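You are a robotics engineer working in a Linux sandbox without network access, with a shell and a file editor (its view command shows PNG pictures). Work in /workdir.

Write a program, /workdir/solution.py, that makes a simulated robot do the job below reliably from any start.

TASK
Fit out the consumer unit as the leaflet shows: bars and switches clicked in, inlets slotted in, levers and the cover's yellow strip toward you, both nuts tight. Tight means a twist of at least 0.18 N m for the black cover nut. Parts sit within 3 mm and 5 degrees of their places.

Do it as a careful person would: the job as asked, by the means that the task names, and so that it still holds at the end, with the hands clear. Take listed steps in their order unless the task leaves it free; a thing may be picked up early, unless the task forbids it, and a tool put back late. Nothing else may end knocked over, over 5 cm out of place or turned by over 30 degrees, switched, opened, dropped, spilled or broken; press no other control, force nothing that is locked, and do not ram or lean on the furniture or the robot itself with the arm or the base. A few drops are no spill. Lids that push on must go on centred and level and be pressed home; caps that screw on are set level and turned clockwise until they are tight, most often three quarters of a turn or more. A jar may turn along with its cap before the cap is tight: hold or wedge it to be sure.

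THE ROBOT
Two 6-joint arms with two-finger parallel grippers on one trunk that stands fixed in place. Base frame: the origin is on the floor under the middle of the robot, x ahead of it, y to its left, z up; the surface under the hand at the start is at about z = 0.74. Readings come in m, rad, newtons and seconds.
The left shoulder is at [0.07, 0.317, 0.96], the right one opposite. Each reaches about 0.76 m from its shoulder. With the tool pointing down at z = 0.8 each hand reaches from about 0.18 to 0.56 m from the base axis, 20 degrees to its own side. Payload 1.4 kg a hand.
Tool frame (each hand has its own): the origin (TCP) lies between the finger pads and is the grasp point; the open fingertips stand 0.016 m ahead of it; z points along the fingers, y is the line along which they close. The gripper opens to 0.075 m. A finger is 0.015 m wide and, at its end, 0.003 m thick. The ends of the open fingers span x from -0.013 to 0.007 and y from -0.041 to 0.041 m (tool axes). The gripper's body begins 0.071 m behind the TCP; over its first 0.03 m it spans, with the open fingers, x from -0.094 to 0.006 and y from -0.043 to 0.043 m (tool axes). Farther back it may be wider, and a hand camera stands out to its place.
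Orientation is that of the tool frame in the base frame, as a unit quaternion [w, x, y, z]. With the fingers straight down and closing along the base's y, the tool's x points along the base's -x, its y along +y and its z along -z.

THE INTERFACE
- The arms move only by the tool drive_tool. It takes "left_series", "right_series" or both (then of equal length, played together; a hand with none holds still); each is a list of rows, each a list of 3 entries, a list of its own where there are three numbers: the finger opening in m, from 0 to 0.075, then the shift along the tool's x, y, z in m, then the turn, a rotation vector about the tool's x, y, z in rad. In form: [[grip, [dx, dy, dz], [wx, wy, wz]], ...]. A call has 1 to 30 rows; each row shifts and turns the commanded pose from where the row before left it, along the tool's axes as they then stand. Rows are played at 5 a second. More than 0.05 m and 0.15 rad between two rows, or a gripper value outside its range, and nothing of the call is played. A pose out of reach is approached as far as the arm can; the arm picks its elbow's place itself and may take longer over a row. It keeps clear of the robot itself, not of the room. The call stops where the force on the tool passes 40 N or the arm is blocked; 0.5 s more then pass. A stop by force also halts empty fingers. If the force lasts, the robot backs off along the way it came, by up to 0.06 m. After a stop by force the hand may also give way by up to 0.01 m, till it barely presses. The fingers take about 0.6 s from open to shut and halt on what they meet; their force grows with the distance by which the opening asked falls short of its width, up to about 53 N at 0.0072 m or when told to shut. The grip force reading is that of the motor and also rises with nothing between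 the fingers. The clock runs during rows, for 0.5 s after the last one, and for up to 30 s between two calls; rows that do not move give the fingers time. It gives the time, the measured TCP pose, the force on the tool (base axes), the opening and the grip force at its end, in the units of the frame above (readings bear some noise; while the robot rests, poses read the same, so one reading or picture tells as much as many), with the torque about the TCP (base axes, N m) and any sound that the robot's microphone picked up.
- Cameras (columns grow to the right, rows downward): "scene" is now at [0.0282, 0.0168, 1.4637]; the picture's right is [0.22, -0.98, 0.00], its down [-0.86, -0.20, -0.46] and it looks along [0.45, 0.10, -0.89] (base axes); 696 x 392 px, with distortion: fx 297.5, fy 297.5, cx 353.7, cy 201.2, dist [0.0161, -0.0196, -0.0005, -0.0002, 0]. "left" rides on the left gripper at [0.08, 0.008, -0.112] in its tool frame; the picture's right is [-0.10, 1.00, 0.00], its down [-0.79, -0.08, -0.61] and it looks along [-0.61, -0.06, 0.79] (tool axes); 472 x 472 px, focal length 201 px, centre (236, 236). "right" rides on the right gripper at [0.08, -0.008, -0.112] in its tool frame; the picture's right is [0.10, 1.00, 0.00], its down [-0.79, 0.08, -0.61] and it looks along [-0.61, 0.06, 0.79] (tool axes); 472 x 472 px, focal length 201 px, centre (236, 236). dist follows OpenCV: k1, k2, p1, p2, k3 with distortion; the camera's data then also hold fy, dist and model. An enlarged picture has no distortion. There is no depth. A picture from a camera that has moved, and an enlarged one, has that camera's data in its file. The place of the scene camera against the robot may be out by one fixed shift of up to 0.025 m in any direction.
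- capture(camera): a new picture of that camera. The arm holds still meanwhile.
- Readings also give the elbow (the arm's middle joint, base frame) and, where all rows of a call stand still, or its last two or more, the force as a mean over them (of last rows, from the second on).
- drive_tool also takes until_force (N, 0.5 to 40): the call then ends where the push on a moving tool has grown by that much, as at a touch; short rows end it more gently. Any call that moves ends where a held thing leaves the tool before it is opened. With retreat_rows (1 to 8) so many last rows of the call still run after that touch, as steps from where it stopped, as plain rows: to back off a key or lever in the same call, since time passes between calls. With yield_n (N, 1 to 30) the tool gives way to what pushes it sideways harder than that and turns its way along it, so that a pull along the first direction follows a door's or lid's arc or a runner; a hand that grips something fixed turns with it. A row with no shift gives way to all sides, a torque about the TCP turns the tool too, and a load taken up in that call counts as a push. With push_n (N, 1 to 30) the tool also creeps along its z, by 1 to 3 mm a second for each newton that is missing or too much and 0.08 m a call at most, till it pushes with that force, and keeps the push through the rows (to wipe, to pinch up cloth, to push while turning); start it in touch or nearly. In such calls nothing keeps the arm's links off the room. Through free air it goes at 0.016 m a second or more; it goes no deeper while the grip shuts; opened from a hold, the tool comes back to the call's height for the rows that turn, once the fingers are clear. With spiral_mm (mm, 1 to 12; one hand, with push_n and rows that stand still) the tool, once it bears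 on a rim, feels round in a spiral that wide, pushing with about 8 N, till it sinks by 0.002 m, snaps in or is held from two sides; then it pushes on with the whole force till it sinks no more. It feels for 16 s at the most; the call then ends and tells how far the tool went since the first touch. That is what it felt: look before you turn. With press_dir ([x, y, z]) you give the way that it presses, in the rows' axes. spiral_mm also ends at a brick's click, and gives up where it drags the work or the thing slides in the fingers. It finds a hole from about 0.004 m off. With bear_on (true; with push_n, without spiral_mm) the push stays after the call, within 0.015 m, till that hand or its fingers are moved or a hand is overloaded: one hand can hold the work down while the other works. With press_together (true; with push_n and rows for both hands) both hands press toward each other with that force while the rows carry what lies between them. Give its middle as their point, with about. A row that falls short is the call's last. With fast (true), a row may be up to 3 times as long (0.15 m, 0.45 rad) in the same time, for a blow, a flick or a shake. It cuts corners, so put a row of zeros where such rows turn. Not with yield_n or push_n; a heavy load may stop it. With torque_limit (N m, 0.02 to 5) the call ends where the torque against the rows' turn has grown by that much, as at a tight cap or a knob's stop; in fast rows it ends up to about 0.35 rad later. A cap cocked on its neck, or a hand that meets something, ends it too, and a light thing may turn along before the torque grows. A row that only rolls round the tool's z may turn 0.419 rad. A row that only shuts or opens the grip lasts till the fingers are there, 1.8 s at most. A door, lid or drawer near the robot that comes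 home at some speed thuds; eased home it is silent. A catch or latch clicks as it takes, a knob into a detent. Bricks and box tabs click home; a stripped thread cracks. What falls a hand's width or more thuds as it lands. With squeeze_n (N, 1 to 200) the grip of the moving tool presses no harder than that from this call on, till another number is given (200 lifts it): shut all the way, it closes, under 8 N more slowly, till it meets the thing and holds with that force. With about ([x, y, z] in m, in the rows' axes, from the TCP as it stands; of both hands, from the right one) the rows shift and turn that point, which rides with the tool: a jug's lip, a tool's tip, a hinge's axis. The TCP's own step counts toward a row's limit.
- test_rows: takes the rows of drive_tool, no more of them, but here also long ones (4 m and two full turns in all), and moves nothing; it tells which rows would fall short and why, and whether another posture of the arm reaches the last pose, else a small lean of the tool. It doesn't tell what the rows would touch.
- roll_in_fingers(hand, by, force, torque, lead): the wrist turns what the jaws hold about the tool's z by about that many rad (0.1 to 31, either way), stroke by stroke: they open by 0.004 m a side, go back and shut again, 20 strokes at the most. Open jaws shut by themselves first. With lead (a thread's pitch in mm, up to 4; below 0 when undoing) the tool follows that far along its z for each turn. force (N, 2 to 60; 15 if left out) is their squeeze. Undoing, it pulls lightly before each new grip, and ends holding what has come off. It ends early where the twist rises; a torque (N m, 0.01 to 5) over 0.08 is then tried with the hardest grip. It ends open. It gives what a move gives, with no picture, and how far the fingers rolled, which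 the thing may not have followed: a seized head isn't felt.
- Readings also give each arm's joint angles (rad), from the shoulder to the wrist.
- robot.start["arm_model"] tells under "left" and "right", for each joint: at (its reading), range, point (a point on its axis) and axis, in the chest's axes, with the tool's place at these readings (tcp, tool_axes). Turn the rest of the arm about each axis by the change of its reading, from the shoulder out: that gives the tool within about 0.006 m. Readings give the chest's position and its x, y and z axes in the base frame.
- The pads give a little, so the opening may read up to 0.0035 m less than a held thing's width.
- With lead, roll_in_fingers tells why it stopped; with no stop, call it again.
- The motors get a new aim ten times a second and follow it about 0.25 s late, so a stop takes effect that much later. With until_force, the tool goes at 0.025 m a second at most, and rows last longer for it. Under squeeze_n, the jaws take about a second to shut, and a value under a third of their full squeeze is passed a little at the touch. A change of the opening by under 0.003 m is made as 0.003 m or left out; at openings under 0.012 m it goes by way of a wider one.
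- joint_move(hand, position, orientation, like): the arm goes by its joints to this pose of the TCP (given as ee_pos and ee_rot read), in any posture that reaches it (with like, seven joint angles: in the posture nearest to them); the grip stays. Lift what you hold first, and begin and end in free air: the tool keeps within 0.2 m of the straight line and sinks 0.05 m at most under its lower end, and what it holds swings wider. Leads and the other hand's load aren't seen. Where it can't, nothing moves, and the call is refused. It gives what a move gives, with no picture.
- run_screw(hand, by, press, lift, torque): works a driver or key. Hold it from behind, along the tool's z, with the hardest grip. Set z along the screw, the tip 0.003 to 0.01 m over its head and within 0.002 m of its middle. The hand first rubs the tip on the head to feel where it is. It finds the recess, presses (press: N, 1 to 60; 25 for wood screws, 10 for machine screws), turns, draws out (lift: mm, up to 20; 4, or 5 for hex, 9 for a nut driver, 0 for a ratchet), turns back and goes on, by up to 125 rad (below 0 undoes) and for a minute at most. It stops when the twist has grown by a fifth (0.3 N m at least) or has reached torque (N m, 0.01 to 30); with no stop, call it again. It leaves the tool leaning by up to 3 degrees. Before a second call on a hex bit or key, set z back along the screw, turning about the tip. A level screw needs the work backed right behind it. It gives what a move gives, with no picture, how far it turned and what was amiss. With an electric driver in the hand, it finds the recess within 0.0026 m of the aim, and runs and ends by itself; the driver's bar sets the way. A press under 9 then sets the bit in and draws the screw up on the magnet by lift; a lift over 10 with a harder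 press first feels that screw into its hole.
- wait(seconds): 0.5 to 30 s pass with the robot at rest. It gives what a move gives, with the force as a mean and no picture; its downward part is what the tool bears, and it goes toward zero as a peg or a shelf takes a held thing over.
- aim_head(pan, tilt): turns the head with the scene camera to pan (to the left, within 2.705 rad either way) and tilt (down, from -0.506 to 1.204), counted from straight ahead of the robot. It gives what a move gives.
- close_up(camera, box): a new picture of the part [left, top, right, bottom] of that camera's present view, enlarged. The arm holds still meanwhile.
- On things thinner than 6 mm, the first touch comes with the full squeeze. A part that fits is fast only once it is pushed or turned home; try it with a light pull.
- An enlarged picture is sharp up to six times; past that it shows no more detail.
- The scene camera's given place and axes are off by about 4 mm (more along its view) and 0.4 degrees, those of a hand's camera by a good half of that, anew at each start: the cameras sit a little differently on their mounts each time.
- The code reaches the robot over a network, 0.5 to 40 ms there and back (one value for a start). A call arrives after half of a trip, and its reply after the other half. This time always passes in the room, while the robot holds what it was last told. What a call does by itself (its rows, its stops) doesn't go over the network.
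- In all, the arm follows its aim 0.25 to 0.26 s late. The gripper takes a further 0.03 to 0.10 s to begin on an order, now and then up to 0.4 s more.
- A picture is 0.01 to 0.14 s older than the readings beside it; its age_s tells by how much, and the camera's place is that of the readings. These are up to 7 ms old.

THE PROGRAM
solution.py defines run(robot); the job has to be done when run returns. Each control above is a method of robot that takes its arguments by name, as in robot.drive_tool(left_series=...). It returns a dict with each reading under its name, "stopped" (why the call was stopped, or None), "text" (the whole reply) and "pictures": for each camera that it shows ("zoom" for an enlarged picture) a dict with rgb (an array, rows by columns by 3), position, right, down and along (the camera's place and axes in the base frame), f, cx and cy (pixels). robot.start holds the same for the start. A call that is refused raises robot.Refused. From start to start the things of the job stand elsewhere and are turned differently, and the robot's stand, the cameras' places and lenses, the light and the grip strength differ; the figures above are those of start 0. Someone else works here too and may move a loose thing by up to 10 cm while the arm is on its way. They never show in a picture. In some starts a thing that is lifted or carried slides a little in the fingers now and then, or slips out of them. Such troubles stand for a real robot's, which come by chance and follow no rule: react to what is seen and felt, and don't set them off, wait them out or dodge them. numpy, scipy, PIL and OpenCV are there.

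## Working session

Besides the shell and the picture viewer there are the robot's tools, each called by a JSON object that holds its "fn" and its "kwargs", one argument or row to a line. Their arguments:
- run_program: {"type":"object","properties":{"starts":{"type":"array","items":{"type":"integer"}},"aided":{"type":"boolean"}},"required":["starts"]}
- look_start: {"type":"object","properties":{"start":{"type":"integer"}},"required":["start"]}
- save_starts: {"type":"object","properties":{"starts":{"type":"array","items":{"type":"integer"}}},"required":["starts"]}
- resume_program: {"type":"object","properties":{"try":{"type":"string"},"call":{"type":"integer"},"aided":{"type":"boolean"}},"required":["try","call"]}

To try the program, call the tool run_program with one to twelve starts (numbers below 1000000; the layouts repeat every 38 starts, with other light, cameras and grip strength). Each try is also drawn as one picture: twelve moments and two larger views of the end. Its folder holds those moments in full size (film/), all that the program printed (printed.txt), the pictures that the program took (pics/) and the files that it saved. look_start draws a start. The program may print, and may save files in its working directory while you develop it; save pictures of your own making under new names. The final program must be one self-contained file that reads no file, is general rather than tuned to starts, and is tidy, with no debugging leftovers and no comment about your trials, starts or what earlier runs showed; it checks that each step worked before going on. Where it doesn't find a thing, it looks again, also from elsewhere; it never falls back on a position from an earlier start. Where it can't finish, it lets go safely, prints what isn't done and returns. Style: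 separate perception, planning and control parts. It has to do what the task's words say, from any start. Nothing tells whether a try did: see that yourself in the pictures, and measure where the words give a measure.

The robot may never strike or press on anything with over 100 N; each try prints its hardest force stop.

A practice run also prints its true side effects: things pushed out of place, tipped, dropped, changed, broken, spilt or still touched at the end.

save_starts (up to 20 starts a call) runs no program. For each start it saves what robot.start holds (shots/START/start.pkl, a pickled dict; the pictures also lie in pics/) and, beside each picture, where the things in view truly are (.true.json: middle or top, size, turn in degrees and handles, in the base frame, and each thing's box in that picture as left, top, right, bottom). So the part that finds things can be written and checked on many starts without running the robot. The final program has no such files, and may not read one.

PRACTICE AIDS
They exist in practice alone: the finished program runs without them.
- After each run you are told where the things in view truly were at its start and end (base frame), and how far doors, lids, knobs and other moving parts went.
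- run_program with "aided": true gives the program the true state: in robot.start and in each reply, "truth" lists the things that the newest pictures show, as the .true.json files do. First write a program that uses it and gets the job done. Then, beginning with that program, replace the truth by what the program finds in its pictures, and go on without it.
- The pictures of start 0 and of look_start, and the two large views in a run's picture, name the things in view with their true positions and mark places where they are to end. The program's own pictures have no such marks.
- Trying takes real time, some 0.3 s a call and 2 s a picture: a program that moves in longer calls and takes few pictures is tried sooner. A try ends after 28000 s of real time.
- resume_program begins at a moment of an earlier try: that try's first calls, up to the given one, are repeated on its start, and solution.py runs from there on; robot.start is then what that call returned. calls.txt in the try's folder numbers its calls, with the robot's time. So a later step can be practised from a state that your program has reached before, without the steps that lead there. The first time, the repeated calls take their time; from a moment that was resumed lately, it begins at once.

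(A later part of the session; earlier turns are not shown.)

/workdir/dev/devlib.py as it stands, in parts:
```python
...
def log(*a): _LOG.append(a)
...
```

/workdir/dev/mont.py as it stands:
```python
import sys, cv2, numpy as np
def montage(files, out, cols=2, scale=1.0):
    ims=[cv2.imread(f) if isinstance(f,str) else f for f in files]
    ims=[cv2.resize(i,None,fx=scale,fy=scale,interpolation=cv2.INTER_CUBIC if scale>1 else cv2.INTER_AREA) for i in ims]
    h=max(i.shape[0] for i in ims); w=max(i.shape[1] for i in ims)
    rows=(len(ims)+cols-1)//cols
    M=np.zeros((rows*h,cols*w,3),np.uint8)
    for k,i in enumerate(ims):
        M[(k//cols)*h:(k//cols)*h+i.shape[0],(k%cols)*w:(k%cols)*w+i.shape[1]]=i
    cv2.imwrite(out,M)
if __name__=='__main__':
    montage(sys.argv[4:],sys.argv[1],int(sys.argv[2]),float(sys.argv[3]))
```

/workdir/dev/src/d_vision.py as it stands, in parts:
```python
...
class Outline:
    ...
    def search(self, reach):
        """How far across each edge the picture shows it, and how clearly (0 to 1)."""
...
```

View /workdir/runs/038_start94/film.png

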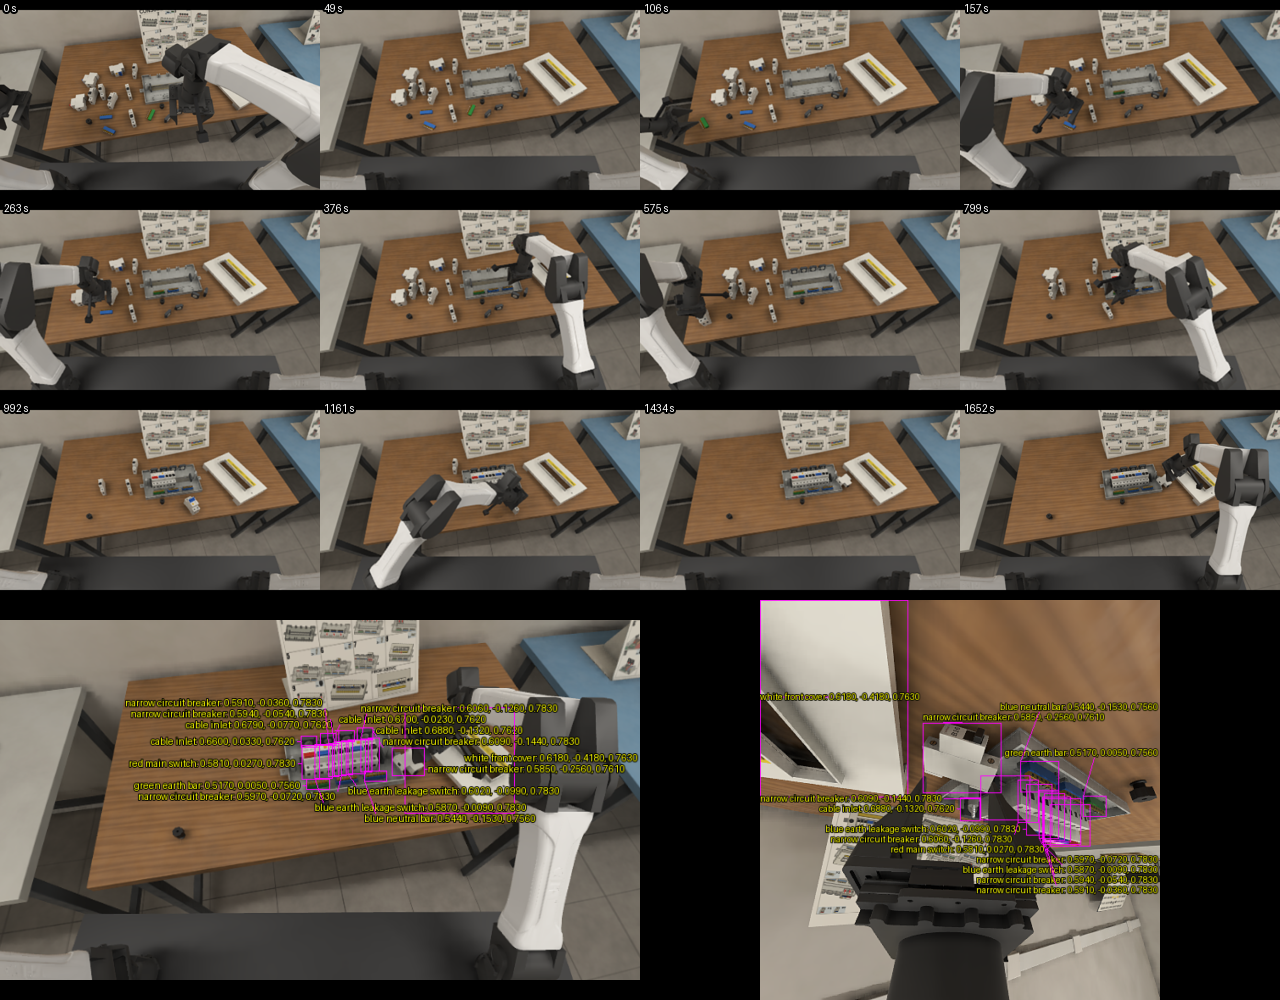

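```bash
cd /workdir/dev && cat src/e_detect.py
```

```text
# ======================================================================================
# Perception: finding things on the table
# ======================================================================================

USUAL_UPS = {"main switch": (EZ, EX, -EX), "leakage switch": (EZ, EX, -EX),
             "earth bar": (EZ, EY), "neutral bar": (EZ, EY), "leaflet": (rot(25 * DEG * EX) @ EZ,)}
FALLEN_UPS = {"main switch": (EY, -EY), "leakage switch": (EY, -EY), "breaker": (EX, -EX, EY, -EY),
              "earth bar": (EX,), "neutral bar": (EX,), "inlet": (EY,), "nut": (-EZ, unit((0, 1, 0.31)))}


def stitched(tiles):
    """One picture's data from enlarged parts of the same view."""
    f = np.mean([t["f"] for t in tiles])
    low = np.min([-np.array([t["cx"], t["cy"]]) / t["f"] for t in tiles], 0)
    high = np.max([(np.array(t["rgb"].shape[1::-1]) - (t["cx"], t["cy"])) / t["f"] for t in tiles], 0)
    (width, height), (cx, cy) = ((high - low) * f).astype(int), -low * f
    rgb = np.zeros((height, width, 3), np.uint8)
    for t in tiles:
        k = f / t["f"]
        warp = np.array([[k, 0, cx - 0.5 - k * (t["cx"] + 1.5)], [0, k, cy - 0.5 - k * (t["cy"] + 1.5)]])
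        padded = cv2.copyMakeBorder(t["rgb"], 2, 2, 2, 2, cv2.BORDER_REPLICATE)
        cv2.warpAffine(padded, warp, (width, height), rgb, cv2.INTER_LINEAR, cv2.BORDER_TRANSPARENT)
    return dict(tiles[0], rgb=rgb, f=f, cx=cx, cy=cy)


def coloured_like(picture, body, others, count=900):
    """How well a body's colours match the picture: the share, and a weighted area (cm2)."""
    pixels, step = picture.grid(apply(body.T, body.shape.corners), count)
    scenery = Scenery(picture, [body] + list(others))
    solid, depth, _ = scenery.cast(pixels)
    mine = (scenery.body[solid] == 0) & ~scenery.metal[solid]
    due, seen = classify(scenery.colour)[solid[mine]], picture.classes_at(pixels[mine])
    plain = np.isin(due, (LIGHT, DARK))
    match = np.where(due == seen, 1, 0.4 * (plain & np.isin(seen, (LIGHT, DARK))))
    area = (100 * step * depth[mine] / picture.f) ** 2
    return match.sum() / (len(match) + 1), float((area * np.where(plain, 2 * match - 1, 4 * match - 1)).sum())


def interfere(a, b):
    """Whether two bodies would take up the same room."""
    for one, other in ((a, b), (b, a)):
        core = one.shape.middle + 0.7 * (one.shape.points[:60] - one.shape.middle)
        heights = other.shape.planes[..., :3] @ apply(inv(other.T) @ one.T, core).T - other.shape.planes[..., 3:]
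        if (heights < 0).all(1).any(0).mean() > 0.15:
            return True
    return False


def near(body, others, margin=0.02):
    return [other for other in others if other is not body
            and np.linalg.norm(other.middle - body.middle) < other.shape.radius + body.shape.radius + margin]


def refit(picture, body, others, starts, freedom):
    """Fits a body anew from several starting poses, leaves it at the best one and gives its support."""
    best, most = body.T, 0
    for body.T in starts:
        support = Fit([picture], [body], [freedom()], others, (20, 10, 5, 3), 200).support()[0]
        if support > most + 0.02:
            best, most = body.T, support
        if most > 0.8:
            break
    body.T = best
    return most


def refit_resting(picture, body, others):
    steps = sorted(itertools.product((0, -1, 1, -2, 2), repeat=2), key=np.linalg.norm)
    starts = [shifted(body.T, (7 * MM * x, 7 * MM * y, 0)) for x, y in steps]
    return refit(picture, body, others, starts, lambda: sliding(body, 6 * MM, 10 * DEG))


def refit_held(picture, body, others, tool):
    steps = sorted(itertools.product((0, -1, 1, -2), (0, -1, 1, -2, 2), (0, -1, 1)), key=np.linalg.norm)[:22]
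    pad, axes = apply(tool, PAD), tool[:3, :3]
    starts = [shifted(turned(body.T, 12 * DEG * (swing * axes[:, 1] + skew * EZ), pad), 6 * MM * rise * EZ) for rise, swing, skew in steps]
    return refit(picture, body, others, starts, lambda: Freedom([body], pad, (3 * MM, MM, 3 * MM), 6 * DEG, axes))


def refit_tumbled(picture, body, others):
    """Fits a thing that may lean on others, from ever more distant starting poses."""
    random = np.random.default_rng(0)
    starts = [shifted(turned(body.T, random.normal(0, 0.25 * s, 3), body.middle), random.normal((0, 0, 0.008 * s), 0.008 * s))
              for s in np.linspace(0, 1, 40)]
    return refit(picture, body, others, starts, lambda: Freedom([body], body.middle, 4 * MM, 10 * DEG))


def read_lever(picture, body, others):
    """Settles the side of a switch's lever and notes how red it is; the outline tells neither."""
    kinds = WIDE_SWITCHES if body.kind in WIDE_SWITCHES else [body.kind]
    poses = [body.T, body.T @ pose(rotation=rot(np.pi * EZ))]
    match = np.array([[coloured_like(picture, Body(kind, T), others, 5000)[1] for T in poses] for kind in kinds])
    body.T = poses[int(match[:, 1].max() > match[:, 0].max() + 0.03)]
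    body.redness += match[0].max() - match[-1].max()


def sort_wide_switches(bodies):
    """Makes the reddest of the wide switches the main one."""
    wide = sorted((body for body in bodies if body.kind in WIDE_SWITCHES), key=lambda body: -body.redness)
    for body, kind in zip(wide, sorted((body.kind for body in wide), key=WIDE_SWITCHES.index)):
        body.kind = kind


class Finder:
    """Searches a picture, laid flat on the table's plane, for the top views of things."""
    CELL = 1.25 * MM
    DIRECTIONS = 8

    def __init__(self, picture, low=(0.05, -0.9), high=(1.25, 0.9)):
        self.picture, self.low = picture, np.array(low)
        x, y = np.mgrid[low[0]:high[0]:self.CELL, low[1]:high[1]:self.CELL]
        pixels = picture.project(np.dstack([x, y, np.full_like(x, TABLE_Z)])).astype(np.float32)
        self.seen = picture.holds(pixels)
        self.classes = cv2.remap(picture.classes, pixels, None, cv2.INTER_NEAREST, borderValue=DARK)
        self.table = self._table_outline()
        self.on_table = cv2.fillConvexPoly(np.zeros_like(self.classes), self.table, 1)
        flat = cv2.GaussianBlur(np.log(sample(picture.image, pixels) + 12) @ CONTRAST.T.astype(np.float32), (0, 0), 0.6)
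        dx, dy = (cv2.Sobel(flat, -1, *order, scale=0.25) for order in ((0, 1), (1, 0)))
        twice, strength = (dx + 1j * dy) ** 2 @ np.ones(3, np.complex64), (dx * dx + dy * dy).sum(2)
        self.direction = self._direction(np.angle(twice) / 2)
        self.edge = (strength > 0.06 ** 2) & (cv2.dilate(self.classes, np.ones((3, 3))) != WOODEN)

    def _direction(self, angle):
        return np.round(angle / np.pi * self.DIRECTIONS).astype(int) % self.DIRECTIONS

    def _table_outline(self):
        wood = cv2.morphologyEx((self.classes == WOODEN).astype(np.uint8), cv2.MORPH_OPEN, np.ones((7, 7)))
        pieces = cv2.findContours(wood, cv2.RETR_EXTERNAL, cv2.CHAIN_APPROX_SIMPLE)[0]
        return cv2.convexHull(max(pieces, key=cv2.contourArea, default=np.zeros((1, 1, 2), np.int32)))

    @functools.cache
    def _marks(self, stride):
        """For each cell, bits for its colour class and for the directions of the edges near it."""
        marks = np.left_shift(1 << self.DIRECTIONS, self.classes.astype(np.uint16))
        disc = cv2.getStructuringElement(cv2.MORPH_ELLIPSE, (stride + 1 | 1,) * 2)
        for d in range(self.DIRECTIONS):
            marks |= cv2.dilate((self.edge & (self.direction == d)).astype(np.uint8), disc) << d
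        return (marks * self.on_table).ravel()

    @staticmethod
    @functools.cache
    def _top_view(kind, up):
        """Points on a resting thing with their colour bits, and points on its edges with their normals' angles."""
        body = Body(kind, resting(kind, up))
        view = {"rgb": np.zeros((400, 400, 3)), "f": 3 * 180 / body.shape.radius, "cx": 200, "cy": 200}
        above = Picture(view, None, pose((0, 0, TABLE_Z + 3), np.diag([1, -1, -1])))
        pixels, _ = above.grid(apply(body.T, body.shape.corners), 400)
        scenery = Scenery(above, [body])
        solid, depth, _ = scenery.cast(pixels)
        hits = np.random.default_rng(0).permutation(np.flatnonzero((solid >= 0) & (depth > 2.9)))[:40]
        faces = apply(above.T, above.rays(pixels[hits]) * depth[hits, None])
        bits = 1 << Finder.DIRECTIONS + classify(scenery.colour[solid[hits]]).astype(int)
        bits |= scenery.metal[solid[hits]] << Finder.DIRECTIONS + WOODEN
        faces[::4] = faces[::4] * (0.9, 0.9, 0) + (0, 0, TABLE_Z + 5 * MM)
        bits[::4] = 0xFE << Finder.DIRECTIONS
        outline = Outline(above, [body], most=600)
        outline.keep(outline.local[:, 2] > 2.9)
        beside = np.vstack([outline.pixels + side * 12 * outline.across for side in SIDES])
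        bare = np.random.default_rng(0).permutation(np.flatnonzero(scenery.cast(beside)[0] < 0))[:24]
        around = apply(above.T, above.rays(beside[bare]) * np.tile(outline.local[:, 2], 2)[bare, None])
        faces, bits = np.vstack([faces, around]), np.r_[bits, [1 << Finder.DIRECTIONS + WOODEN] * len(bare)]
        edges, along = apply(body.T, outline.points[:60]), outline.directions[:60] @ body.T[:3, :3].T
        return faces, bits.astype(np.uint16), edges, np.arctan2(along[:, 1], along[:, 0]) + np.pi / 2

    def guesses(self, kind, up, taken, count):
        """The best matching places of a thing that rests with this axis up, away from those taken."""
        faces, bits, edges, normals = self._top_view(kind, tuple(up))
        radius, eye = SHAPES[kind].radius, self.picture.T[:3, 3]
        stride = 7 if radius > 0.1 else 3 if radius > 0.05 else 2
        marks = self._marks(stride)
        room = cv2.erode(self.on_table, np.ones((9, 9)))
        room &= cv2.dilate((self.seen & (self.classes != WOODEN)).astype(np.uint8), np.ones((stride ** 2,) * 2))
        for body in taken:
            corners = apply(body.T, body.shape.corners)
            behind = self.picture.on_level(self.picture.project(corners), np.minimum(corners[..., 2:], TABLE_Z + 0.03))
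            for hidden in (behind[..., 1::-1] - self.low[::-1]) / self.CELL:
                cv2.fillConvexPoly(room, cv2.convexHull(np.clip(hidden, -3000, 3000).astype(np.int32)), 0)
        places = self.low + np.argwhere(room[::stride, ::stride]) * stride * self.CELL

        def cells(xy):
            return (np.round(xy / self.CELL) @ (self.classes.shape[1], 1)).astype(np.int32)

        points = np.vstack([faces, edges])
        spread = ((eye[2] - TABLE_Z) / np.maximum(eye[2] - points[:, 2], 0.02))[:, None]
        starts = cells(spread[:, None] * (places - eye[:2]))
        found = [np.zeros((0, 4))]
        for yaw in np.arange(0, 2 * np.pi, 1.2 * stride * self.CELL / radius):
            offsets = cells(spread * (points @ rot(yaw * EZ).T)[:, :2] + eye[:2] - self.low)[:, None]
            due = np.r_[bits, 1 << self._direction(normals + yaw - 0.12) | 1 << self._direction(normals + yaw + 0.12)]
            due = due.astype(np.uint16)[:, None]
            likely = np.flatnonzero((marks.take(starts[:10] + offsets[:10], mode="clip") & due[:10] > 0).sum(0) >= 5)
            hits = marks.take(starts[:, likely] + offsets, mode="clip") & due > 0
            score = (hits[:len(faces)].mean(0) + hits[len(faces):].mean(0)) / 2
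            found.append(np.column_stack([score, places[likely], np.full(len(likely), yaw)])[score > 0.4])
        found, best = np.vstack(found), []
        while len(found) and len(best) < count:
            _, x, y, yaw = found[found[:, 0].argmax()]
            best.append(Body(kind, resting(kind, up, x, y, yaw)))
            found = found[np.hypot(found[:, 1] - x, found[:, 2] - y) > 0.4 * radius]
        return best

    def find(self, kinds, known, thorough=False):
        """Bodies of the listed kinds, as far as the picture shows them beside those known."""
        wanted, found, options = list(kinds), [], []
        for kind in dict.fromkeys(wanted):
            for up in USUAL_UPS.get(kind, (EZ,)) + FALLEN_UPS.get(kind, ()) * thorough:
                options += self.guesses(kind, up, known, wanted.count(kind) + 3)
        options += [other for body in options * thorough for other in self._beside(body, 5 * MM)]
        worth = {body: self._worth(body, known, 0.45) for body in options}
        while worth and max(worth.values()) > 0:
            guess = max(worth, key=worth.get)
            del worth[guess]
            body = self.polished(guess, known + found) if guess.kind in wanted else None
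            if body and not any(interfere(body, other) for other in near(body, known + found)):
                wanted.remove(body.kind)
                found.append(body)
                for other in near(body, worth):
                    worth[other] = 0 if interfere(body, other) else self._worth(other, known + found, 0.45)
        for body in found:
            if body.kind in SWITCHES:
                read_lever(self.picture, body, near(body, known + found))
        return found + self.find(wanted, known + found, thorough) if found and wanted else found

    @staticmethod
    def _beside(body, distance):
        return [Body(body.kind, shifted(body.T, side * distance * axis)) for axis in body.T[:3, :3].T if abs(axis[2]) < 0.1 for side in SIDES]

    def polished(self, guess, known):
        """The best fit near a guess; rows of holes and screws also fit one step further on."""
        options = [guess] + self._beside(guess, 8 * MM)
        worth = [self._worth(body, known, 0.62) for body in options]
        return options[np.argmax(worth)] if max(worth) > 0 else None

    def _worth(self, body, known, least):
        others = near(body, known)
        fit = Fit([self.picture], [body], [sliding(body, 4 * MM, 8 * DEG)], others, reaches=(6, 3), most=150)
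        share, area = coloured_like(self.picture, body, others, 400)
        support, _ = fit.support()
        body.q = (round(support, 2), round(share, 2))
        return area * support ** 6 if support > least and share > 0.5 else 0

    def find_large(self, kind, known):
        """The one large thing of this kind, in a picture whose camera may be higher or lower than given."""
        options = []
        for guess in self.guesses(kind, USUAL_UPS.get(kind, (EZ,))[0], known, 3):
            for body in (guess, Body(kind, turned(guess.T, np.pi * EZ))):
                trial = copy.copy(self.picture)
                freedoms = [sliding(body, 0.01, 3 * DEG), Freedom([trial], body.middle, (0, 0, 0.015), 0, trial.T[:3, :3])]
                options.append((Fit([trial], [body], freedoms, known, (14, 7, 3), 120).support()[0], body))
        support, body = max(options, key=lambda option: option[0], default=(0, None))
        return [body] if support > 0.3 else []


def find_trunk(picture):
    """The robot's own plate in the frame of a scene picture, by its front and side edges."""
    high, steps = SHAPES["trunk"].corners[0].max(0), np.arange(-32, 33) * MM

    def edge(points, outward):
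        colours = np.log(sample(picture.image, picture.project(points[:, None] + steps[:, None] * outward)) + 12)
        change = np.minimum(np.linalg.norm(colours[:, 2:] - colours[:, :-2], axis=2), 0.3).mean(0)
        return steps[1:][np.argmax(change > 0.75 * change.max())]

    x = edge(np.linspace(high * (1, -0.9, 1), high * (1, 0.9, 1), 200), EX)
    y = edge(high + np.outer(x - np.linspace(0.003, 0.02, 20), EX), EY)
    return Body("trunk", pose((x, y, 0)))


def survey(picture, kinds):
    """The table's outline, the things on it and the trunk; sets the camera's height and tilt right on the way."""
    def settle(bodies, spread, reaches):
        camera = Freedom([picture], picture.T[:3, 3], (0, 0, 0.015), (0.3 * DEG, 0.3 * DEG, 0))
        Fit([picture], bodies, [camera] + [sliding(body, spread, 2 * DEG) for body in bodies], (), reaches, 150)

    finder, bodies = Finder(picture), []
    for kind in ("leaflet", "unit", "cover"):
        bodies += finder.find_large(kind, bodies)
    if bodies:
        settle(bodies, 0.02, (16, 8, 4))
        finder = Finder(picture)
        bodies = [finder.polished(body, []) or body for body in bodies]
        bodies += finder.find([kind for kind in kinds if kind != "cover"], bodies)
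        sort_wide_switches(bodies)
        settle(bodies, 0.01, (3, 3))
    return finder.low + finder.table[:, 0, ::-1] * finder.CELL, bodies, find_trunk(picture)
```

```bash
cd /workdir/dev && cat src/d_vision.py src/b_shapes.py
```

```text
# ======================================================================================
# Perception: fitting the models' edges to pictures
# ======================================================================================

# Brightness and two colour differences, from relative changes of red, green and blue.
CONTRAST = np.array([[0.33, 0.34, 0.33], [1.6, -1.6, 0], [0, 1.4, -1.4]])

PALETTE = np.array([WOOD, WHITE, BLUE, GREEN, RED, YELLOW], float)
WOODEN, LIGHT, DARK = 0, 1, len(PALETTE)


def classify(colours):
    """The palette entry with the nearest hue; DARK for dark shades of white."""
    hue = np.log(colours + 12) @ CONTRAST[1:].T
    nearest = np.linalg.norm(hue[:, None] - np.log(PALETTE + 12) @ CONTRAST[1:].T, axis=2).argmin(1)
    return np.where((nearest == LIGHT) & (colours.mean(1) < 100), DARK, nearest).astype(np.uint8)


def colour_table(rgb):
    """The class of every colour for the camera that took this picture of the wooden table."""
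    colours = rgb[::3, ::3].reshape(-1, 3).astype(float)
    _, reddish, yellowish = (np.log(colours + 12) @ CONTRAST.T).T
    wooden = (reddish > 0.3) & (yellowish > 0.25) & (reddish + yellowish > 0.75)
    for _ in range(3):
        gain = WOOD / np.median(colours[wooden], 0)
        wooden = classify(colours * gain) == WOODEN
    return classify((4 * np.indices((64, 64, 64)).reshape(3, -1).T + 1.5) * gain).reshape(64, 64, 64)


class Picture:
    """A picture without distortion; T is the camera's pose (x right, y down, z along)."""

    def __init__(self, data, table, T=None):
        self.rgb, self.table = data["rgb"], table
        self.f = float(data["f"])
        self.centre = np.array([data["cx"], data["cy"]]) - 0.5
        self.size = np.array(self.rgb.shape[1::-1])
        self.T = camera_pose(data) if T is None else T

    def image(self):
        return self.rgb.astype(np.float32)

    def classes(self):
        return self.table[tuple(np.moveaxis(cv2.medianBlur(self.rgb, 3) // 4, 2, 0))]

    def classes_at(self, pixels):
        cells = np.clip(np.round(pixels), 0, self.size - 1).astype(int)
        return self.classes[cells[..., 1], cells[..., 0]]

    def grid(self, points, count):
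        """About so many pixels, evenly spread over the part of the picture that holds these points."""
        pixels = np.clip(self.project(points).reshape(-1, 2), 0, self.size - 1)
        low, high = pixels.min(0), pixels.max(0) + 1
        step = np.sqrt(np.prod(high - low) / count)
        return np.mgrid[low[0]:high[0]:step, low[1]:high[1]:step].reshape(2, -1).T, step

    def pixels(self, local):
        return local[..., :2] / np.maximum(local[..., 2:], 1e-3) * self.f + self.centre

    def project(self, points):
        return self.pixels(apply(inv(self.T), points))

    def rays(self, pixels):
        flat = (np.asarray(pixels, float) - self.centre) / self.f
        return np.concatenate([flat, np.ones_like(flat[..., :1])], -1)

    def on_level(self, pixels, z):
        rays = self.rays(pixels) @ self.T[:3, :3].T
        return self.T[:3, 3] + rays * ((z - self.T[2, 3]) / rays[..., 2:])

    def holds(self, pixels, border=0):
        return ((pixels >= border) & (pixels <= self.size - 1 - border)).all(-1)


def camera_pose(data):
    axes = np.column_stack([data["right"], data["down"], data["along"]])
    return pose(data["position"], Rotation.from_matrix(axes).as_matrix())


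def sample(image, pixels):
    """The image read at an array (rows, columns, 2) of places."""
    places = np.ascontiguousarray(pixels, np.float32)
    return cv2.remap(image, places, None, cv2.INTER_LINEAR, borderMode=cv2.BORDER_REPLICATE)


class Scenery:
    """The solids of some bodies as one camera sees them, ready for ray casting."""

    def __init__(self, picture, bodies):
        self.picture = picture
        planes, corners = [], []
        for body in bodies:
            T = inv(picture.T) @ body.T
            normals = body.shape.planes[..., :3] @ T[:3, :3].T
            planes.append(np.dstack([normals, body.shape.planes[..., 3] + normals @ T[:3, 3]]))
            corners.append(apply(T, body.shape.corners))
        counts = [len(p) for p in planes]
        self.first = np.cumsum([0] + counts)
        self.body = np.r_[np.repeat(np.arange(len(bodies)), counts), -1]
        self.colour = np.vstack([b.shape.colour for b in bodies] + [WOOD])
        self.metal = (self.colour[:, None] == (BRASS, STEEL)).all(2).any(1)  # metal may look like wood
        self.sharp = np.concatenate([b.shape.sharp for b in bodies] + [[True]])
        self.planes = np.concatenate(planes).astype(np.float32)
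        corners = np.concatenate(corners)
        pixels = picture.pixels(corners)
        self.low, self.high = pixels.min(1), pixels.max(1)
        self.in_view = np.flatnonzero((corners[..., 2].max(1) > 0) & (self.high > 0).all(1)
                                      & (self.low < picture.size).all(1))

    def cast(self, pixels):
        """For each pixel: the solid seen there (-1 for the table), its depth, its shaded colour."""
        low, high = self.low[self.in_view], self.high[self.in_view]
        u, v = pixels[:, :1], pixels[:, 1:]
        ray, near = np.nonzero((u >= low[:, 0]) & (u <= high[:, 0]) & (v >= low[:, 1]) & (v <= high[:, 1]))
        near = self.in_view[near]
        planes = self.planes[near]
        slope = (planes[..., :3] @ self.picture.rays(pixels).astype(np.float32)[ray, :, None])[..., 0]
        reach = planes[..., 3] / np.where(np.abs(slope) < 1e-9, 1e-9, slope)
        entries = np.where(slope < 0, reach, -np.inf)
        face, entry = entries.argmax(1), entries.max(1)
        hits = np.flatnonzero((entry > 0) & (entry <= np.where(slope >= 0, reach, np.inf).min(1)))
        hits = hits[np.argsort(-entry[hits])]
        solid, depth, upward = np.full(len(pixels), -1), np.full(len(pixels), np.inf), np.ones(len(pixels))
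        solid[ray[hits]], depth[ray[hits]] = near[hits], entry[hits]
        upward[ray[hits]] = planes[hits, face[hits], :3] @ self.picture.T[2, :3]
        return solid, depth, self.colour[solid] * (0.66 + 0.34 * upward)[:, None]


class Outline:
    """Points on the visible edges of some bodies, with the change of colour due across each."""
    STEP = 1.6  # pixels to either side at which the colours are compared

    def __init__(self, picture, bodies, others=(), most=250):
        self.picture, self.bodies = picture, bodies
        scenery = Scenery(picture, list(bodies) + list(others))
        chosen = [self._facing(body, most) for body in bodies]
        self.body = np.repeat(np.arange(len(bodies)), [len(c) for c in chosen])
        self.index = np.concatenate(chosen)
        self.points = np.concatenate([b.shape.points[c] for b, c in zip(bodies, chosen)])
        self.directions = np.concatenate([b.shape.directions[c] for b, c in zip(bodies, chosen)])
        own = np.concatenate([b.shape.owner[c] for b, c in zip(bodies, chosen)]) + scenery.first[self.body]
        self.update()
        sides = np.concatenate([self.pixels - self.STEP * self.across, self.pixels + self.STEP * self.across])
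        solid, depth, colour = (a.reshape((2, -1) + a.shape[1:]) for a in scenery.cast(sides))
        hidden = (solid != own) & (depth < self.local[:, 2] * (1 - 6 / picture.f) - 0.5 * MM)
        self.change = np.log((colour[1] + 12) / (colour[0] + 12)) @ CONTRAST.T
        self.keep((solid == own).any(0) & ~hidden.any(0) & scenery.sharp[solid].all(0)
                  & (np.linalg.norm(self.change, axis=1) > 0.15))

    def _facing(self, body, most):
        shape, T = body.shape, inv(self.picture.T) @ body.T
        inside = np.flatnonzero(self.picture.holds(self.picture.pixels(apply(T, shape.points)), 3))
        toward = inv(T)[:3, 3] - shape.points[inside]
        front = (shape.normals[inside] * toward[:, None]).sum(-1) > 0
        seen = np.where(shape.smooth[inside], front[:, 0] != front[:, 1], front.any(1))
        return inside[seen][:most * (4 if shape.radius > 0.1 else 1)]

    def keep(self, mask):
        for name in ("body", "index", "points", "directions", "change"):
            setattr(self, name, getattr(self, name)[mask])
        self.update()

    def update(self):
        """Follows the present poses of the bodies and of the camera."""
        T = np.array([inv(self.picture.T) @ b.T for b in self.bodies])[self.body]
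        self.local = (T[:, :3, :3] @ self.points[..., None])[..., 0] + T[:, :3, 3]
        along = (T[:, :3, :3] @ self.directions[..., None])[..., 0]
        self.pixels = self.picture.pixels(self.local)
        flat = unit(along[:, :2] * self.local[:, 2:] - self.local[:, :2] * along[:, 2:])
        self.across = flat[:, ::-1] * [1, -1]

    def leverage(self):
        """The points, and how many pixels each moves across its edge for a shift in space."""
        depth = np.maximum(self.local[:, 2:], 1e-3)
        toward = -(self.across * self.local[:, :2]).sum(1, keepdims=True) / depth
        rate = np.hstack([self.across, toward]) * self.picture.f / depth
        return apply(self.picture.T, self.local), rate @ self.picture.T[:3, :3].T

    def search(self, reach):
        """How far across each edge the picture shows it, and how clearly (0 to 1)."""
        if not len(self.pixels):
            return np.zeros(0), np.zeros(0)
        steps = np.arange(-reach - 2, reach + 3.0)
        line = self.pixels[:, None] + steps[:, None] * self.across[:, None]
        along = (self.across[:, ::-1] * [1, -1])[:, None]
        profile = sum(sample(self.picture.image, line + k * along) for k in (-1.5, 0, 1.5)) / 3
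        weights = (unit(self.change) @ CONTRAST) / (profile.mean(1) + 12)
        value = (profile * weights[:, None]).sum(-1)
        response = value[:, 2:] - value[:, :-2]
        left, middle, right = response[:, :-2], response[:, 1:-1], response[:, 2:]
        due = 0.03 + 0.2 * np.linalg.norm(self.change, axis=1, keepdims=True)
        clear = np.where((middle >= left) & (middle > right), np.tanh(np.maximum(middle, 0) / due) ** 2, 0)
        best = (clear * np.exp(-0.5 * (steps[2:-2] / reach) ** 2)).argmax(1)
        rows = np.arange(len(best))
        a, b, c = left[rows, best], middle[rows, best], right[rows, best]
        fine = np.clip(0.5 * (c - a) / np.maximum(2 * b - a - c, 1e-6), -0.5, 0.5)
        return steps[2:-2][best] + fine, clear[rows, best]


class Freedom:
    """A rigid motion that some bodies or cameras may share, with its spread beforehand."""

    def __init__(self, members, pivot, shift=0, turn=0, axes=np.eye(3), basis=None):
        self.members, self.pivot = list(members), np.array(pivot, float)
        spread = np.r_[np.broadcast_to(shift, 3), np.broadcast_to(turn, 3)]
        self.basis = (np.kron(np.eye(2), axes) * spread)[:, spread > 0] if basis is None else basis
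        self.used = np.zeros(self.basis.shape[1])

    def move(self, amount):
        self.used = self.used + amount
        twist = self.basis @ amount
        step = shifted(turned(np.eye(4), twist[3:], self.pivot), twist[:3])
        self.pivot = self.pivot + twist[:3]
        for member in self.members:
            member.T = step @ member.T

    def share(self, outline):
        """For each point: 1 if it moves against the camera, -1 if the camera does, else 0."""
        moves = np.array([body in self.members for body in outline.bodies], float)
        return moves[outline.body] - (outline.picture in self.members)


def sliding(body, shift, turn):
    """The freedom of a thing that rests on a level surface."""
    return Freedom([body], body.middle, (shift, shift, 0), (0, 0, turn))


def gripped(body, tool, picture):
    """The freedom of a held thing; none along the camera's view, which a picture tells badly."""
    across = unit(np.cross(tool[:3, 1], body.middle - picture.T[:3, 3]))
    axes = np.column_stack([across, tool[:3, 1], np.cross(across, tool[:3, 1])])
    return Freedom([body], tool[:3, 3], (2 * MM, MM, 0), 2 * DEG, axes)


class Fit:
    """Moves bodies and cameras, within their freedoms, until the edges lie on the pictures'."""
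    WEIGHT = 0.25  # neighbouring points on an edge do not tell independent things

    def __init__(self, pictures, bodies, freedoms, others=(), reaches=(10, 5, 3), most=250):
        self.bodies, self.freedoms = list(bodies), freedoms
        for reach in reaches:
            self.outlines = [Outline(p, self.bodies, others, most) for p in pictures]
            for _ in range(2):
                self._step(reach)
        found = [o.search(3) for o in self.outlines]
        offset, clear = (np.concatenate(column) for column in zip(*found))
        self.body = np.concatenate([o.body for o in self.outlines])
        self.agreement = np.minimum(clear / 0.5, 1) * np.exp(-0.5 * (offset / 1.5) ** 2)

    def _step(self, reach):
        rows, offsets, weights = [], [], []
        for outline in self.outlines:
            offset, clear = outline.search(reach)
            points, rate = outline.leverage()
            rows.append(np.hstack([np.hstack([rate, np.cross(points - f.pivot, rate)]) @ f.basis
                                   * f.share(outline)[:, None] for f in self.freedoms]))
            offsets.append(offset)
            weights.append(clear)
        J, offset, weight = np.vstack(rows), np.concatenate(offsets), np.concatenate(weights)
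        used = np.concatenate([f.used for f in self.freedoms])
        amount = np.zeros(len(used))
        for scale in np.geomspace(0.7 * reach, max(0.6, 0.15 * reach), 5):
            w = self.WEIGHT * weight / (1 + ((offset - J @ amount) / scale) ** 2) ** 2 / scale ** 2
            self.information = (J.T * w) @ J + np.eye(len(used))
            amount = np.linalg.solve(self.information, (J.T * w) @ offset - used)
        cuts = np.cumsum([len(f.used) for f in self.freedoms])[:-1]
        for freedom, part in zip(self.freedoms, np.split(amount, cuts)):
            freedom.move(part)
        for outline in self.outlines:
            outline.update()

    def support(self, *bodies):
        """The share of these bodies' visible edge points that the pictures confirm, and their count."""
        mine = np.isin(self.body, [k for k, body in enumerate(self.bodies) if body in bodies or not bodies])
        return float(self.agreement[mine].sum() / (mine.sum() + 3)), int(mine.sum())


# ======================================================================================
# Models: every thing is a union of coloured convex solids
# ======================================================================================

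WOOD, WHITE, GREY, SLATE = (140, 96, 60), (215, 210, 202), (160, 160, 156), (72, 72, 73)
BLACK, STEEL, BRASS, YELLOW = (45, 44, 44), (135, 130, 120), (150, 108, 30), (215, 175, 50)
BLUE, GREEN, RED, SOOT = (52, 100, 175), (50, 135, 55), (190, 45, 40), (12, 12, 12)


class Solid:
    """A convex solid through rings of points (mm), which run anticlockwise, lowest first."""

    def __init__(self, rings, colour, smooth=False, sharp=True):
        self.rings = np.array(rings, float)
        self.colour, self.smooth = colour, smooth
        self.sharp = sharp  # whether its edges are exact and steady enough to be fitted

    def moved(self, shift=(0, 0, 0), turn=(0, 0, 0)):
        return Solid(self.rings @ rot(turn).T + shift, self.colour, self.smooth, self.sharp)

    def faces_and_edges(self):
        """Planes (normal, offset), and edges (two ends, two face normals, smooth or not)."""
        V = self.rings * MM
        ahead = np.roll(V, -1, 1)
        sides = unit(np.cross(ahead[1:] - V[:-1], V[1:] - ahead[:-1]))
        caps = unit(np.cross(V, ahead).sum(1))[[0, -1]] * [[-1], [1]]
        normals = np.vstack([caps, sides.reshape(-1, 3)])
        planes = np.column_stack([normals, (V.reshape(-1, 3) @ normals.T).max(0)])
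        count = V.shape[1]
        layers = np.concatenate([np.tile(caps[0], (1, count, 1)), sides, np.tile(caps[1], (1, count, 1))])
        around = np.stack([V, ahead, layers[:-1], layers[1:]], 2).reshape(-1, 4, 3)
        upward = np.stack([V[:-1], V[1:], sides, np.roll(sides, 1, 1)], 2).reshape(-1, 4, 3)
        smooth = np.r_[np.zeros(len(around), bool), np.full(len(upward), self.smooth)]
        return planes, np.concatenate([around, upward]), smooth


def rect(x, y, z):
    """A level rectangle; x and y are half sizes or (from, to) pairs."""
    (x0, x1), (y0, y1) = (sorted(v) if np.ndim(v) else (-v, v) for v in (x, y))
    return [(x0, y0, z), (x1, y0, z), (x1, y1, z), (x0, y1, z)]


def box(x, y, z, colour, sharp=True):
    return Solid([rect(x, y, z[0]), rect(x, y, z[1])], colour, sharp=sharp)


def cylinder(x, y, radius, z, colour, sharp=True, sides=14):
    angles = np.arange(sides) * 2 * np.pi / sides
    radius = radius * (1 + np.pi ** 2 / (3 * sides ** 2))
    rings = [[(x + radius * np.cos(a), y + radius * np.sin(a), h) for a in angles] for h in z]
    return Solid(rings, colour, smooth=True, sharp=sharp)


class Shape:
    """Solids packed into arrays, with points sampled along their edges."""
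    PLANES, CORNERS = 16, 28

    def __init__(self, solids, spacing=1.5 * MM):
        self.solids = solids
        self.colour = np.array([s.colour for s in solids], float)
        self.sharp = np.array([s.sharp for s in solids])
        self.corners = np.array([np.resize(s.rings * MM, (self.CORNERS, 3)) for s in solids])
        planes, edges, smooth = zip(*(s.faces_and_edges() for s in solids))
        self.planes = np.array([np.resize(p, (self.PLANES, 4)) for p in planes])
        owner = np.repeat(np.arange(len(solids)), [len(e) for e in edges])
        self.edges = np.concatenate(edges)
        lengths = np.linalg.norm(self.edges[:, 1] - self.edges[:, 0], axis=1)
        counts = np.round(lengths / spacing + 0.2).astype(int) * self.sharp[owner]
        order = np.random.default_rng(0).permutation(counts.sum())
        self.edge = np.repeat(np.arange(len(counts)), counts)[order]
        self.fraction = np.concatenate([(np.arange(n) + 0.5) / n for n in counts])[order]
        ends = self.edges[self.edge]
        self.points = ends[:, 0] + self.fraction[:, None] * (ends[:, 1] - ends[:, 0])
        self.directions = unit(ends[:, 1] - ends[:, 0])
        self.normals = ends[:, 2:]
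        self.smooth = np.concatenate(smooth)[self.edge]
        self.owner = owner[self.edge]
        self.low, self.high = self.corners.min((0, 1)), self.corners.max((0, 1))
        self.middle = (self.low + self.high) / 2
        self.radius = np.linalg.norm(self.high - self.low) / 2
        low, high = self.corners.min(1), self.corners.max(1)
        within = ((low[:, None] > low - 0.3 * MM) & (high[:, None] < high + 0.3 * MM)).all(2)
        self.blocks = np.stack([low, high])[:, within.sum(1) == 1]

    def distance(self, points, far):
        """How far points are from the boxes round the solids; only roughly beyond `far`."""
        def from_box(p, low, high):
            beyond = np.maximum(low - p, p - high)
            return np.sqrt((np.maximum(beyond, 0) ** 2).sum(-1)) + np.minimum(beyond.max(-1), 0)

        distance = from_box(points, self.low, self.high)
        close = distance < far
        distance[close] = from_box(points[close, None], *self.blocks).min(-1)
        return distance


class Body:
    """A thing of some kind at a pose."""

    def __init__(self, kind, T):
        self.kind, self.T = kind, T
        self.fixed = kind in ("unit", "leaflet", "trunk")
        self.redness = 0.0  # of a wide switch: how much more red than blue was seen on it

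    @property
    def shape(self):
        return SHAPES[self.kind]

    @property
    def middle(self):
        return apply(self.T, self.shape.middle)
```

```bash
cd /workdir/dev && cat mv.sh; ./mv.sh 038_start94 3 0.5 11 14 21 22 23 25
```

```text
#!/bin/bash
# mv.sh RUNGLOB cols scale n...
d=$(ls -d /workdir/runs/$1* | head -1); c=$2; s=$3; shift 3; f=""; for n in "$@"; do f="$f $d/v/$(printf %03d $n).jpg"; done
python3 /workdir/dev/mont.py /tmp/m.png $c $s $f
```

View /tmp/m.png

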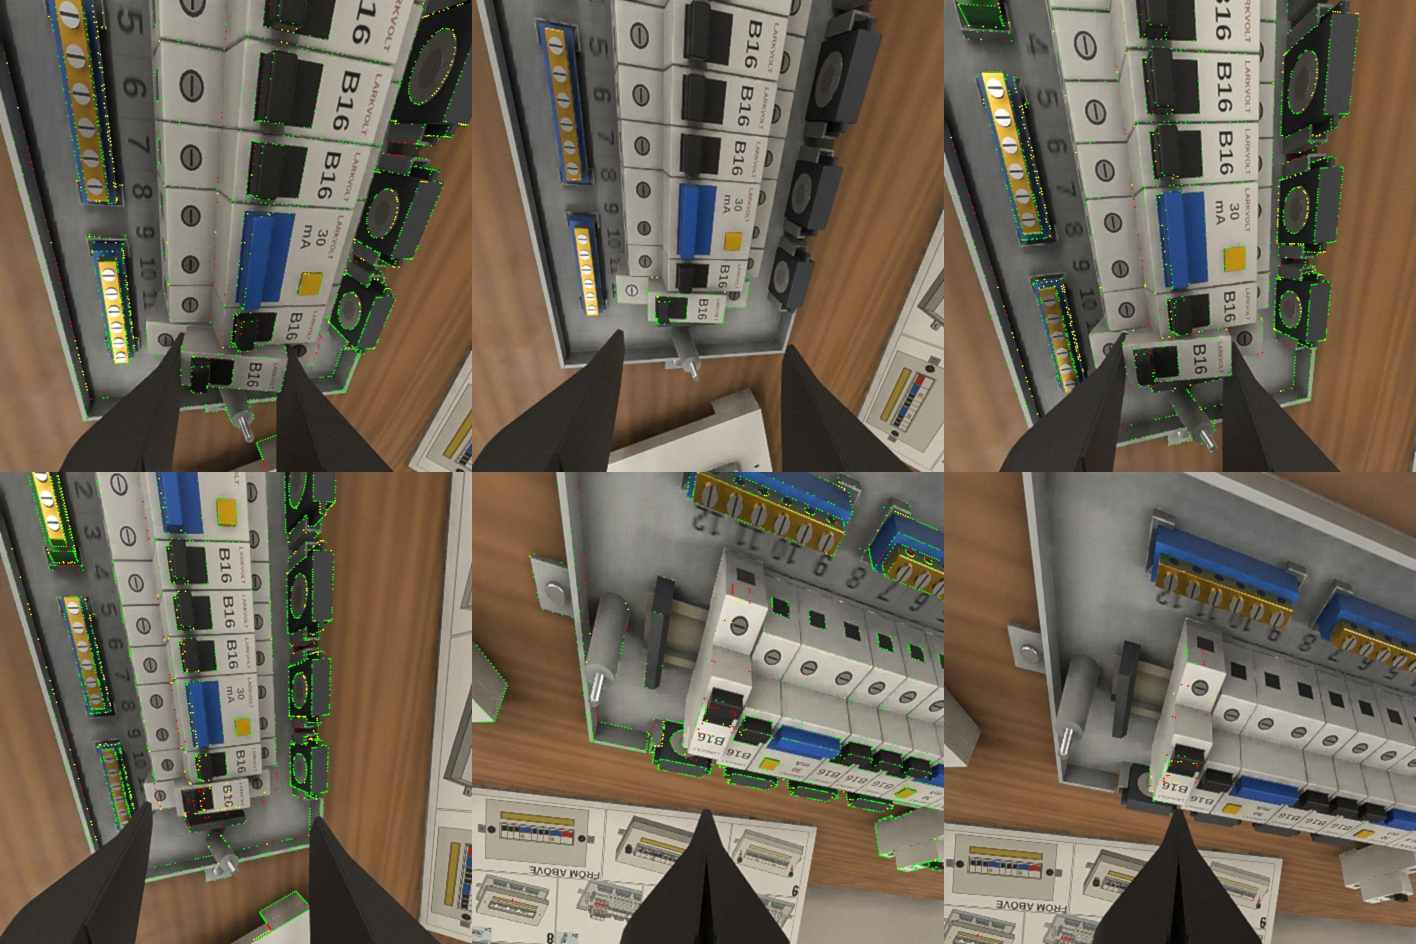

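```bash
cd /workdir/runs && python3 - <<'E'
import glob,re,collections,numpy as np
D=collections.defaultdict(list)
for f in sorted(glob.glob('03[2-8]_*/log.txt')):
    kind=None
    for l in open(f):
        m=re.search(r'\d+ ([a-z ]+) \(part (\d+)\) call',l)
        if m: kind=m.group(1); p=m.group(2)
        m=re.search(r'sits ([\d.]+) ([\d.]+)',l)
        if m: D[kind.split()[-1] if kind else None].append((float(m.group(1)),float(m.group(2)),f[:-8],p))
for k,v in D.items():
    v.sort(); print(k,len(v),'med',np.median([a[0] for a in v]),np.median([a[1] for a in v]),v[:7])
E
```

```text
bar 64 med 0.87 0.785 [(0.77, 0.65, '034_start37', '1'), (0.79, 0.66, '034_start28', '1'), (0.79, 0.73, '033_start17', '1'), (0.81, 0.68, '037_start94', '1'), (0.81, 0.69, '034_start32', '1'), (0.81, 0.72, '037_start29', '1'), (0.81, 0.72, '037_start78', '1')]
inlet 75 med 0.8 0.34 [(0.38, 0.42, '037_start78', '6'), (0.4, 0.45, '033_start19', '5'), (0.42, 0.42, '033_start16', '7'), (0.42, 0.43, '033_start19', '6'), (0.43, 0.43, '033_start17', '7'), (0.43, 0.45, '033_start19', '4'), (0.45, 0.43, '037_start25', '5')]
switch 52 med 0.84 0.32 [(0.45, 0.52, '033_start20', '8'), (0.69, 0.39, '033_start16', '13'), (0.7, 0.23, '037_start21', '8'), (0.72, 0.18, '037_start78', '8'), (0.74, 0.2, '033_start17', '8'), (0.75, 0.2, '037_start26', '8'), (0.76, 0.41, '037_start29', '9')]
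breaker 96 med 0.87 0.26 [(0.17, 0.26, '033_start18', '10'), (0.25, 0.31, '038_start94', '15'), (0.29, 0.42, '038_start94', '15'), (0.31, 0.38, '033_start45', '15'), (0.78, 0.38, '037_start78', '12'), (0.79, 0.26, '038_start94', '15'), (0.8, 0.4, '037_start94', '10')]
cover 11 med 0.96 0.2 [(0.93, 0.2, '034_start32', '17'), (0.93, 0.24, '037_start26', '17'), (0.93, 0.29, '033_start17', '17'), (0.94, 0.33, '037_start29', '17'), (0.95, 0.18, '037_start21', '17'), (0.96, 0.06, '037_start78', '17'), (0.96, 0.14, '033_start16', '17')]
nut 28 med 0.715 0.28500000000000003 [(0.0, 0.63, '033_start17', '18'), (0.0, 0.7, '033_start20', '19'), (0.64, 0.64, '033_start20', '19'), (0.67, 0.18, '033_start17', '18'), (0.67, 0.23, '037_start78', '19'), (0.67, 0.38, '037_start26', '18'), (0.68, 0.29, '033_start17', '18')]
```

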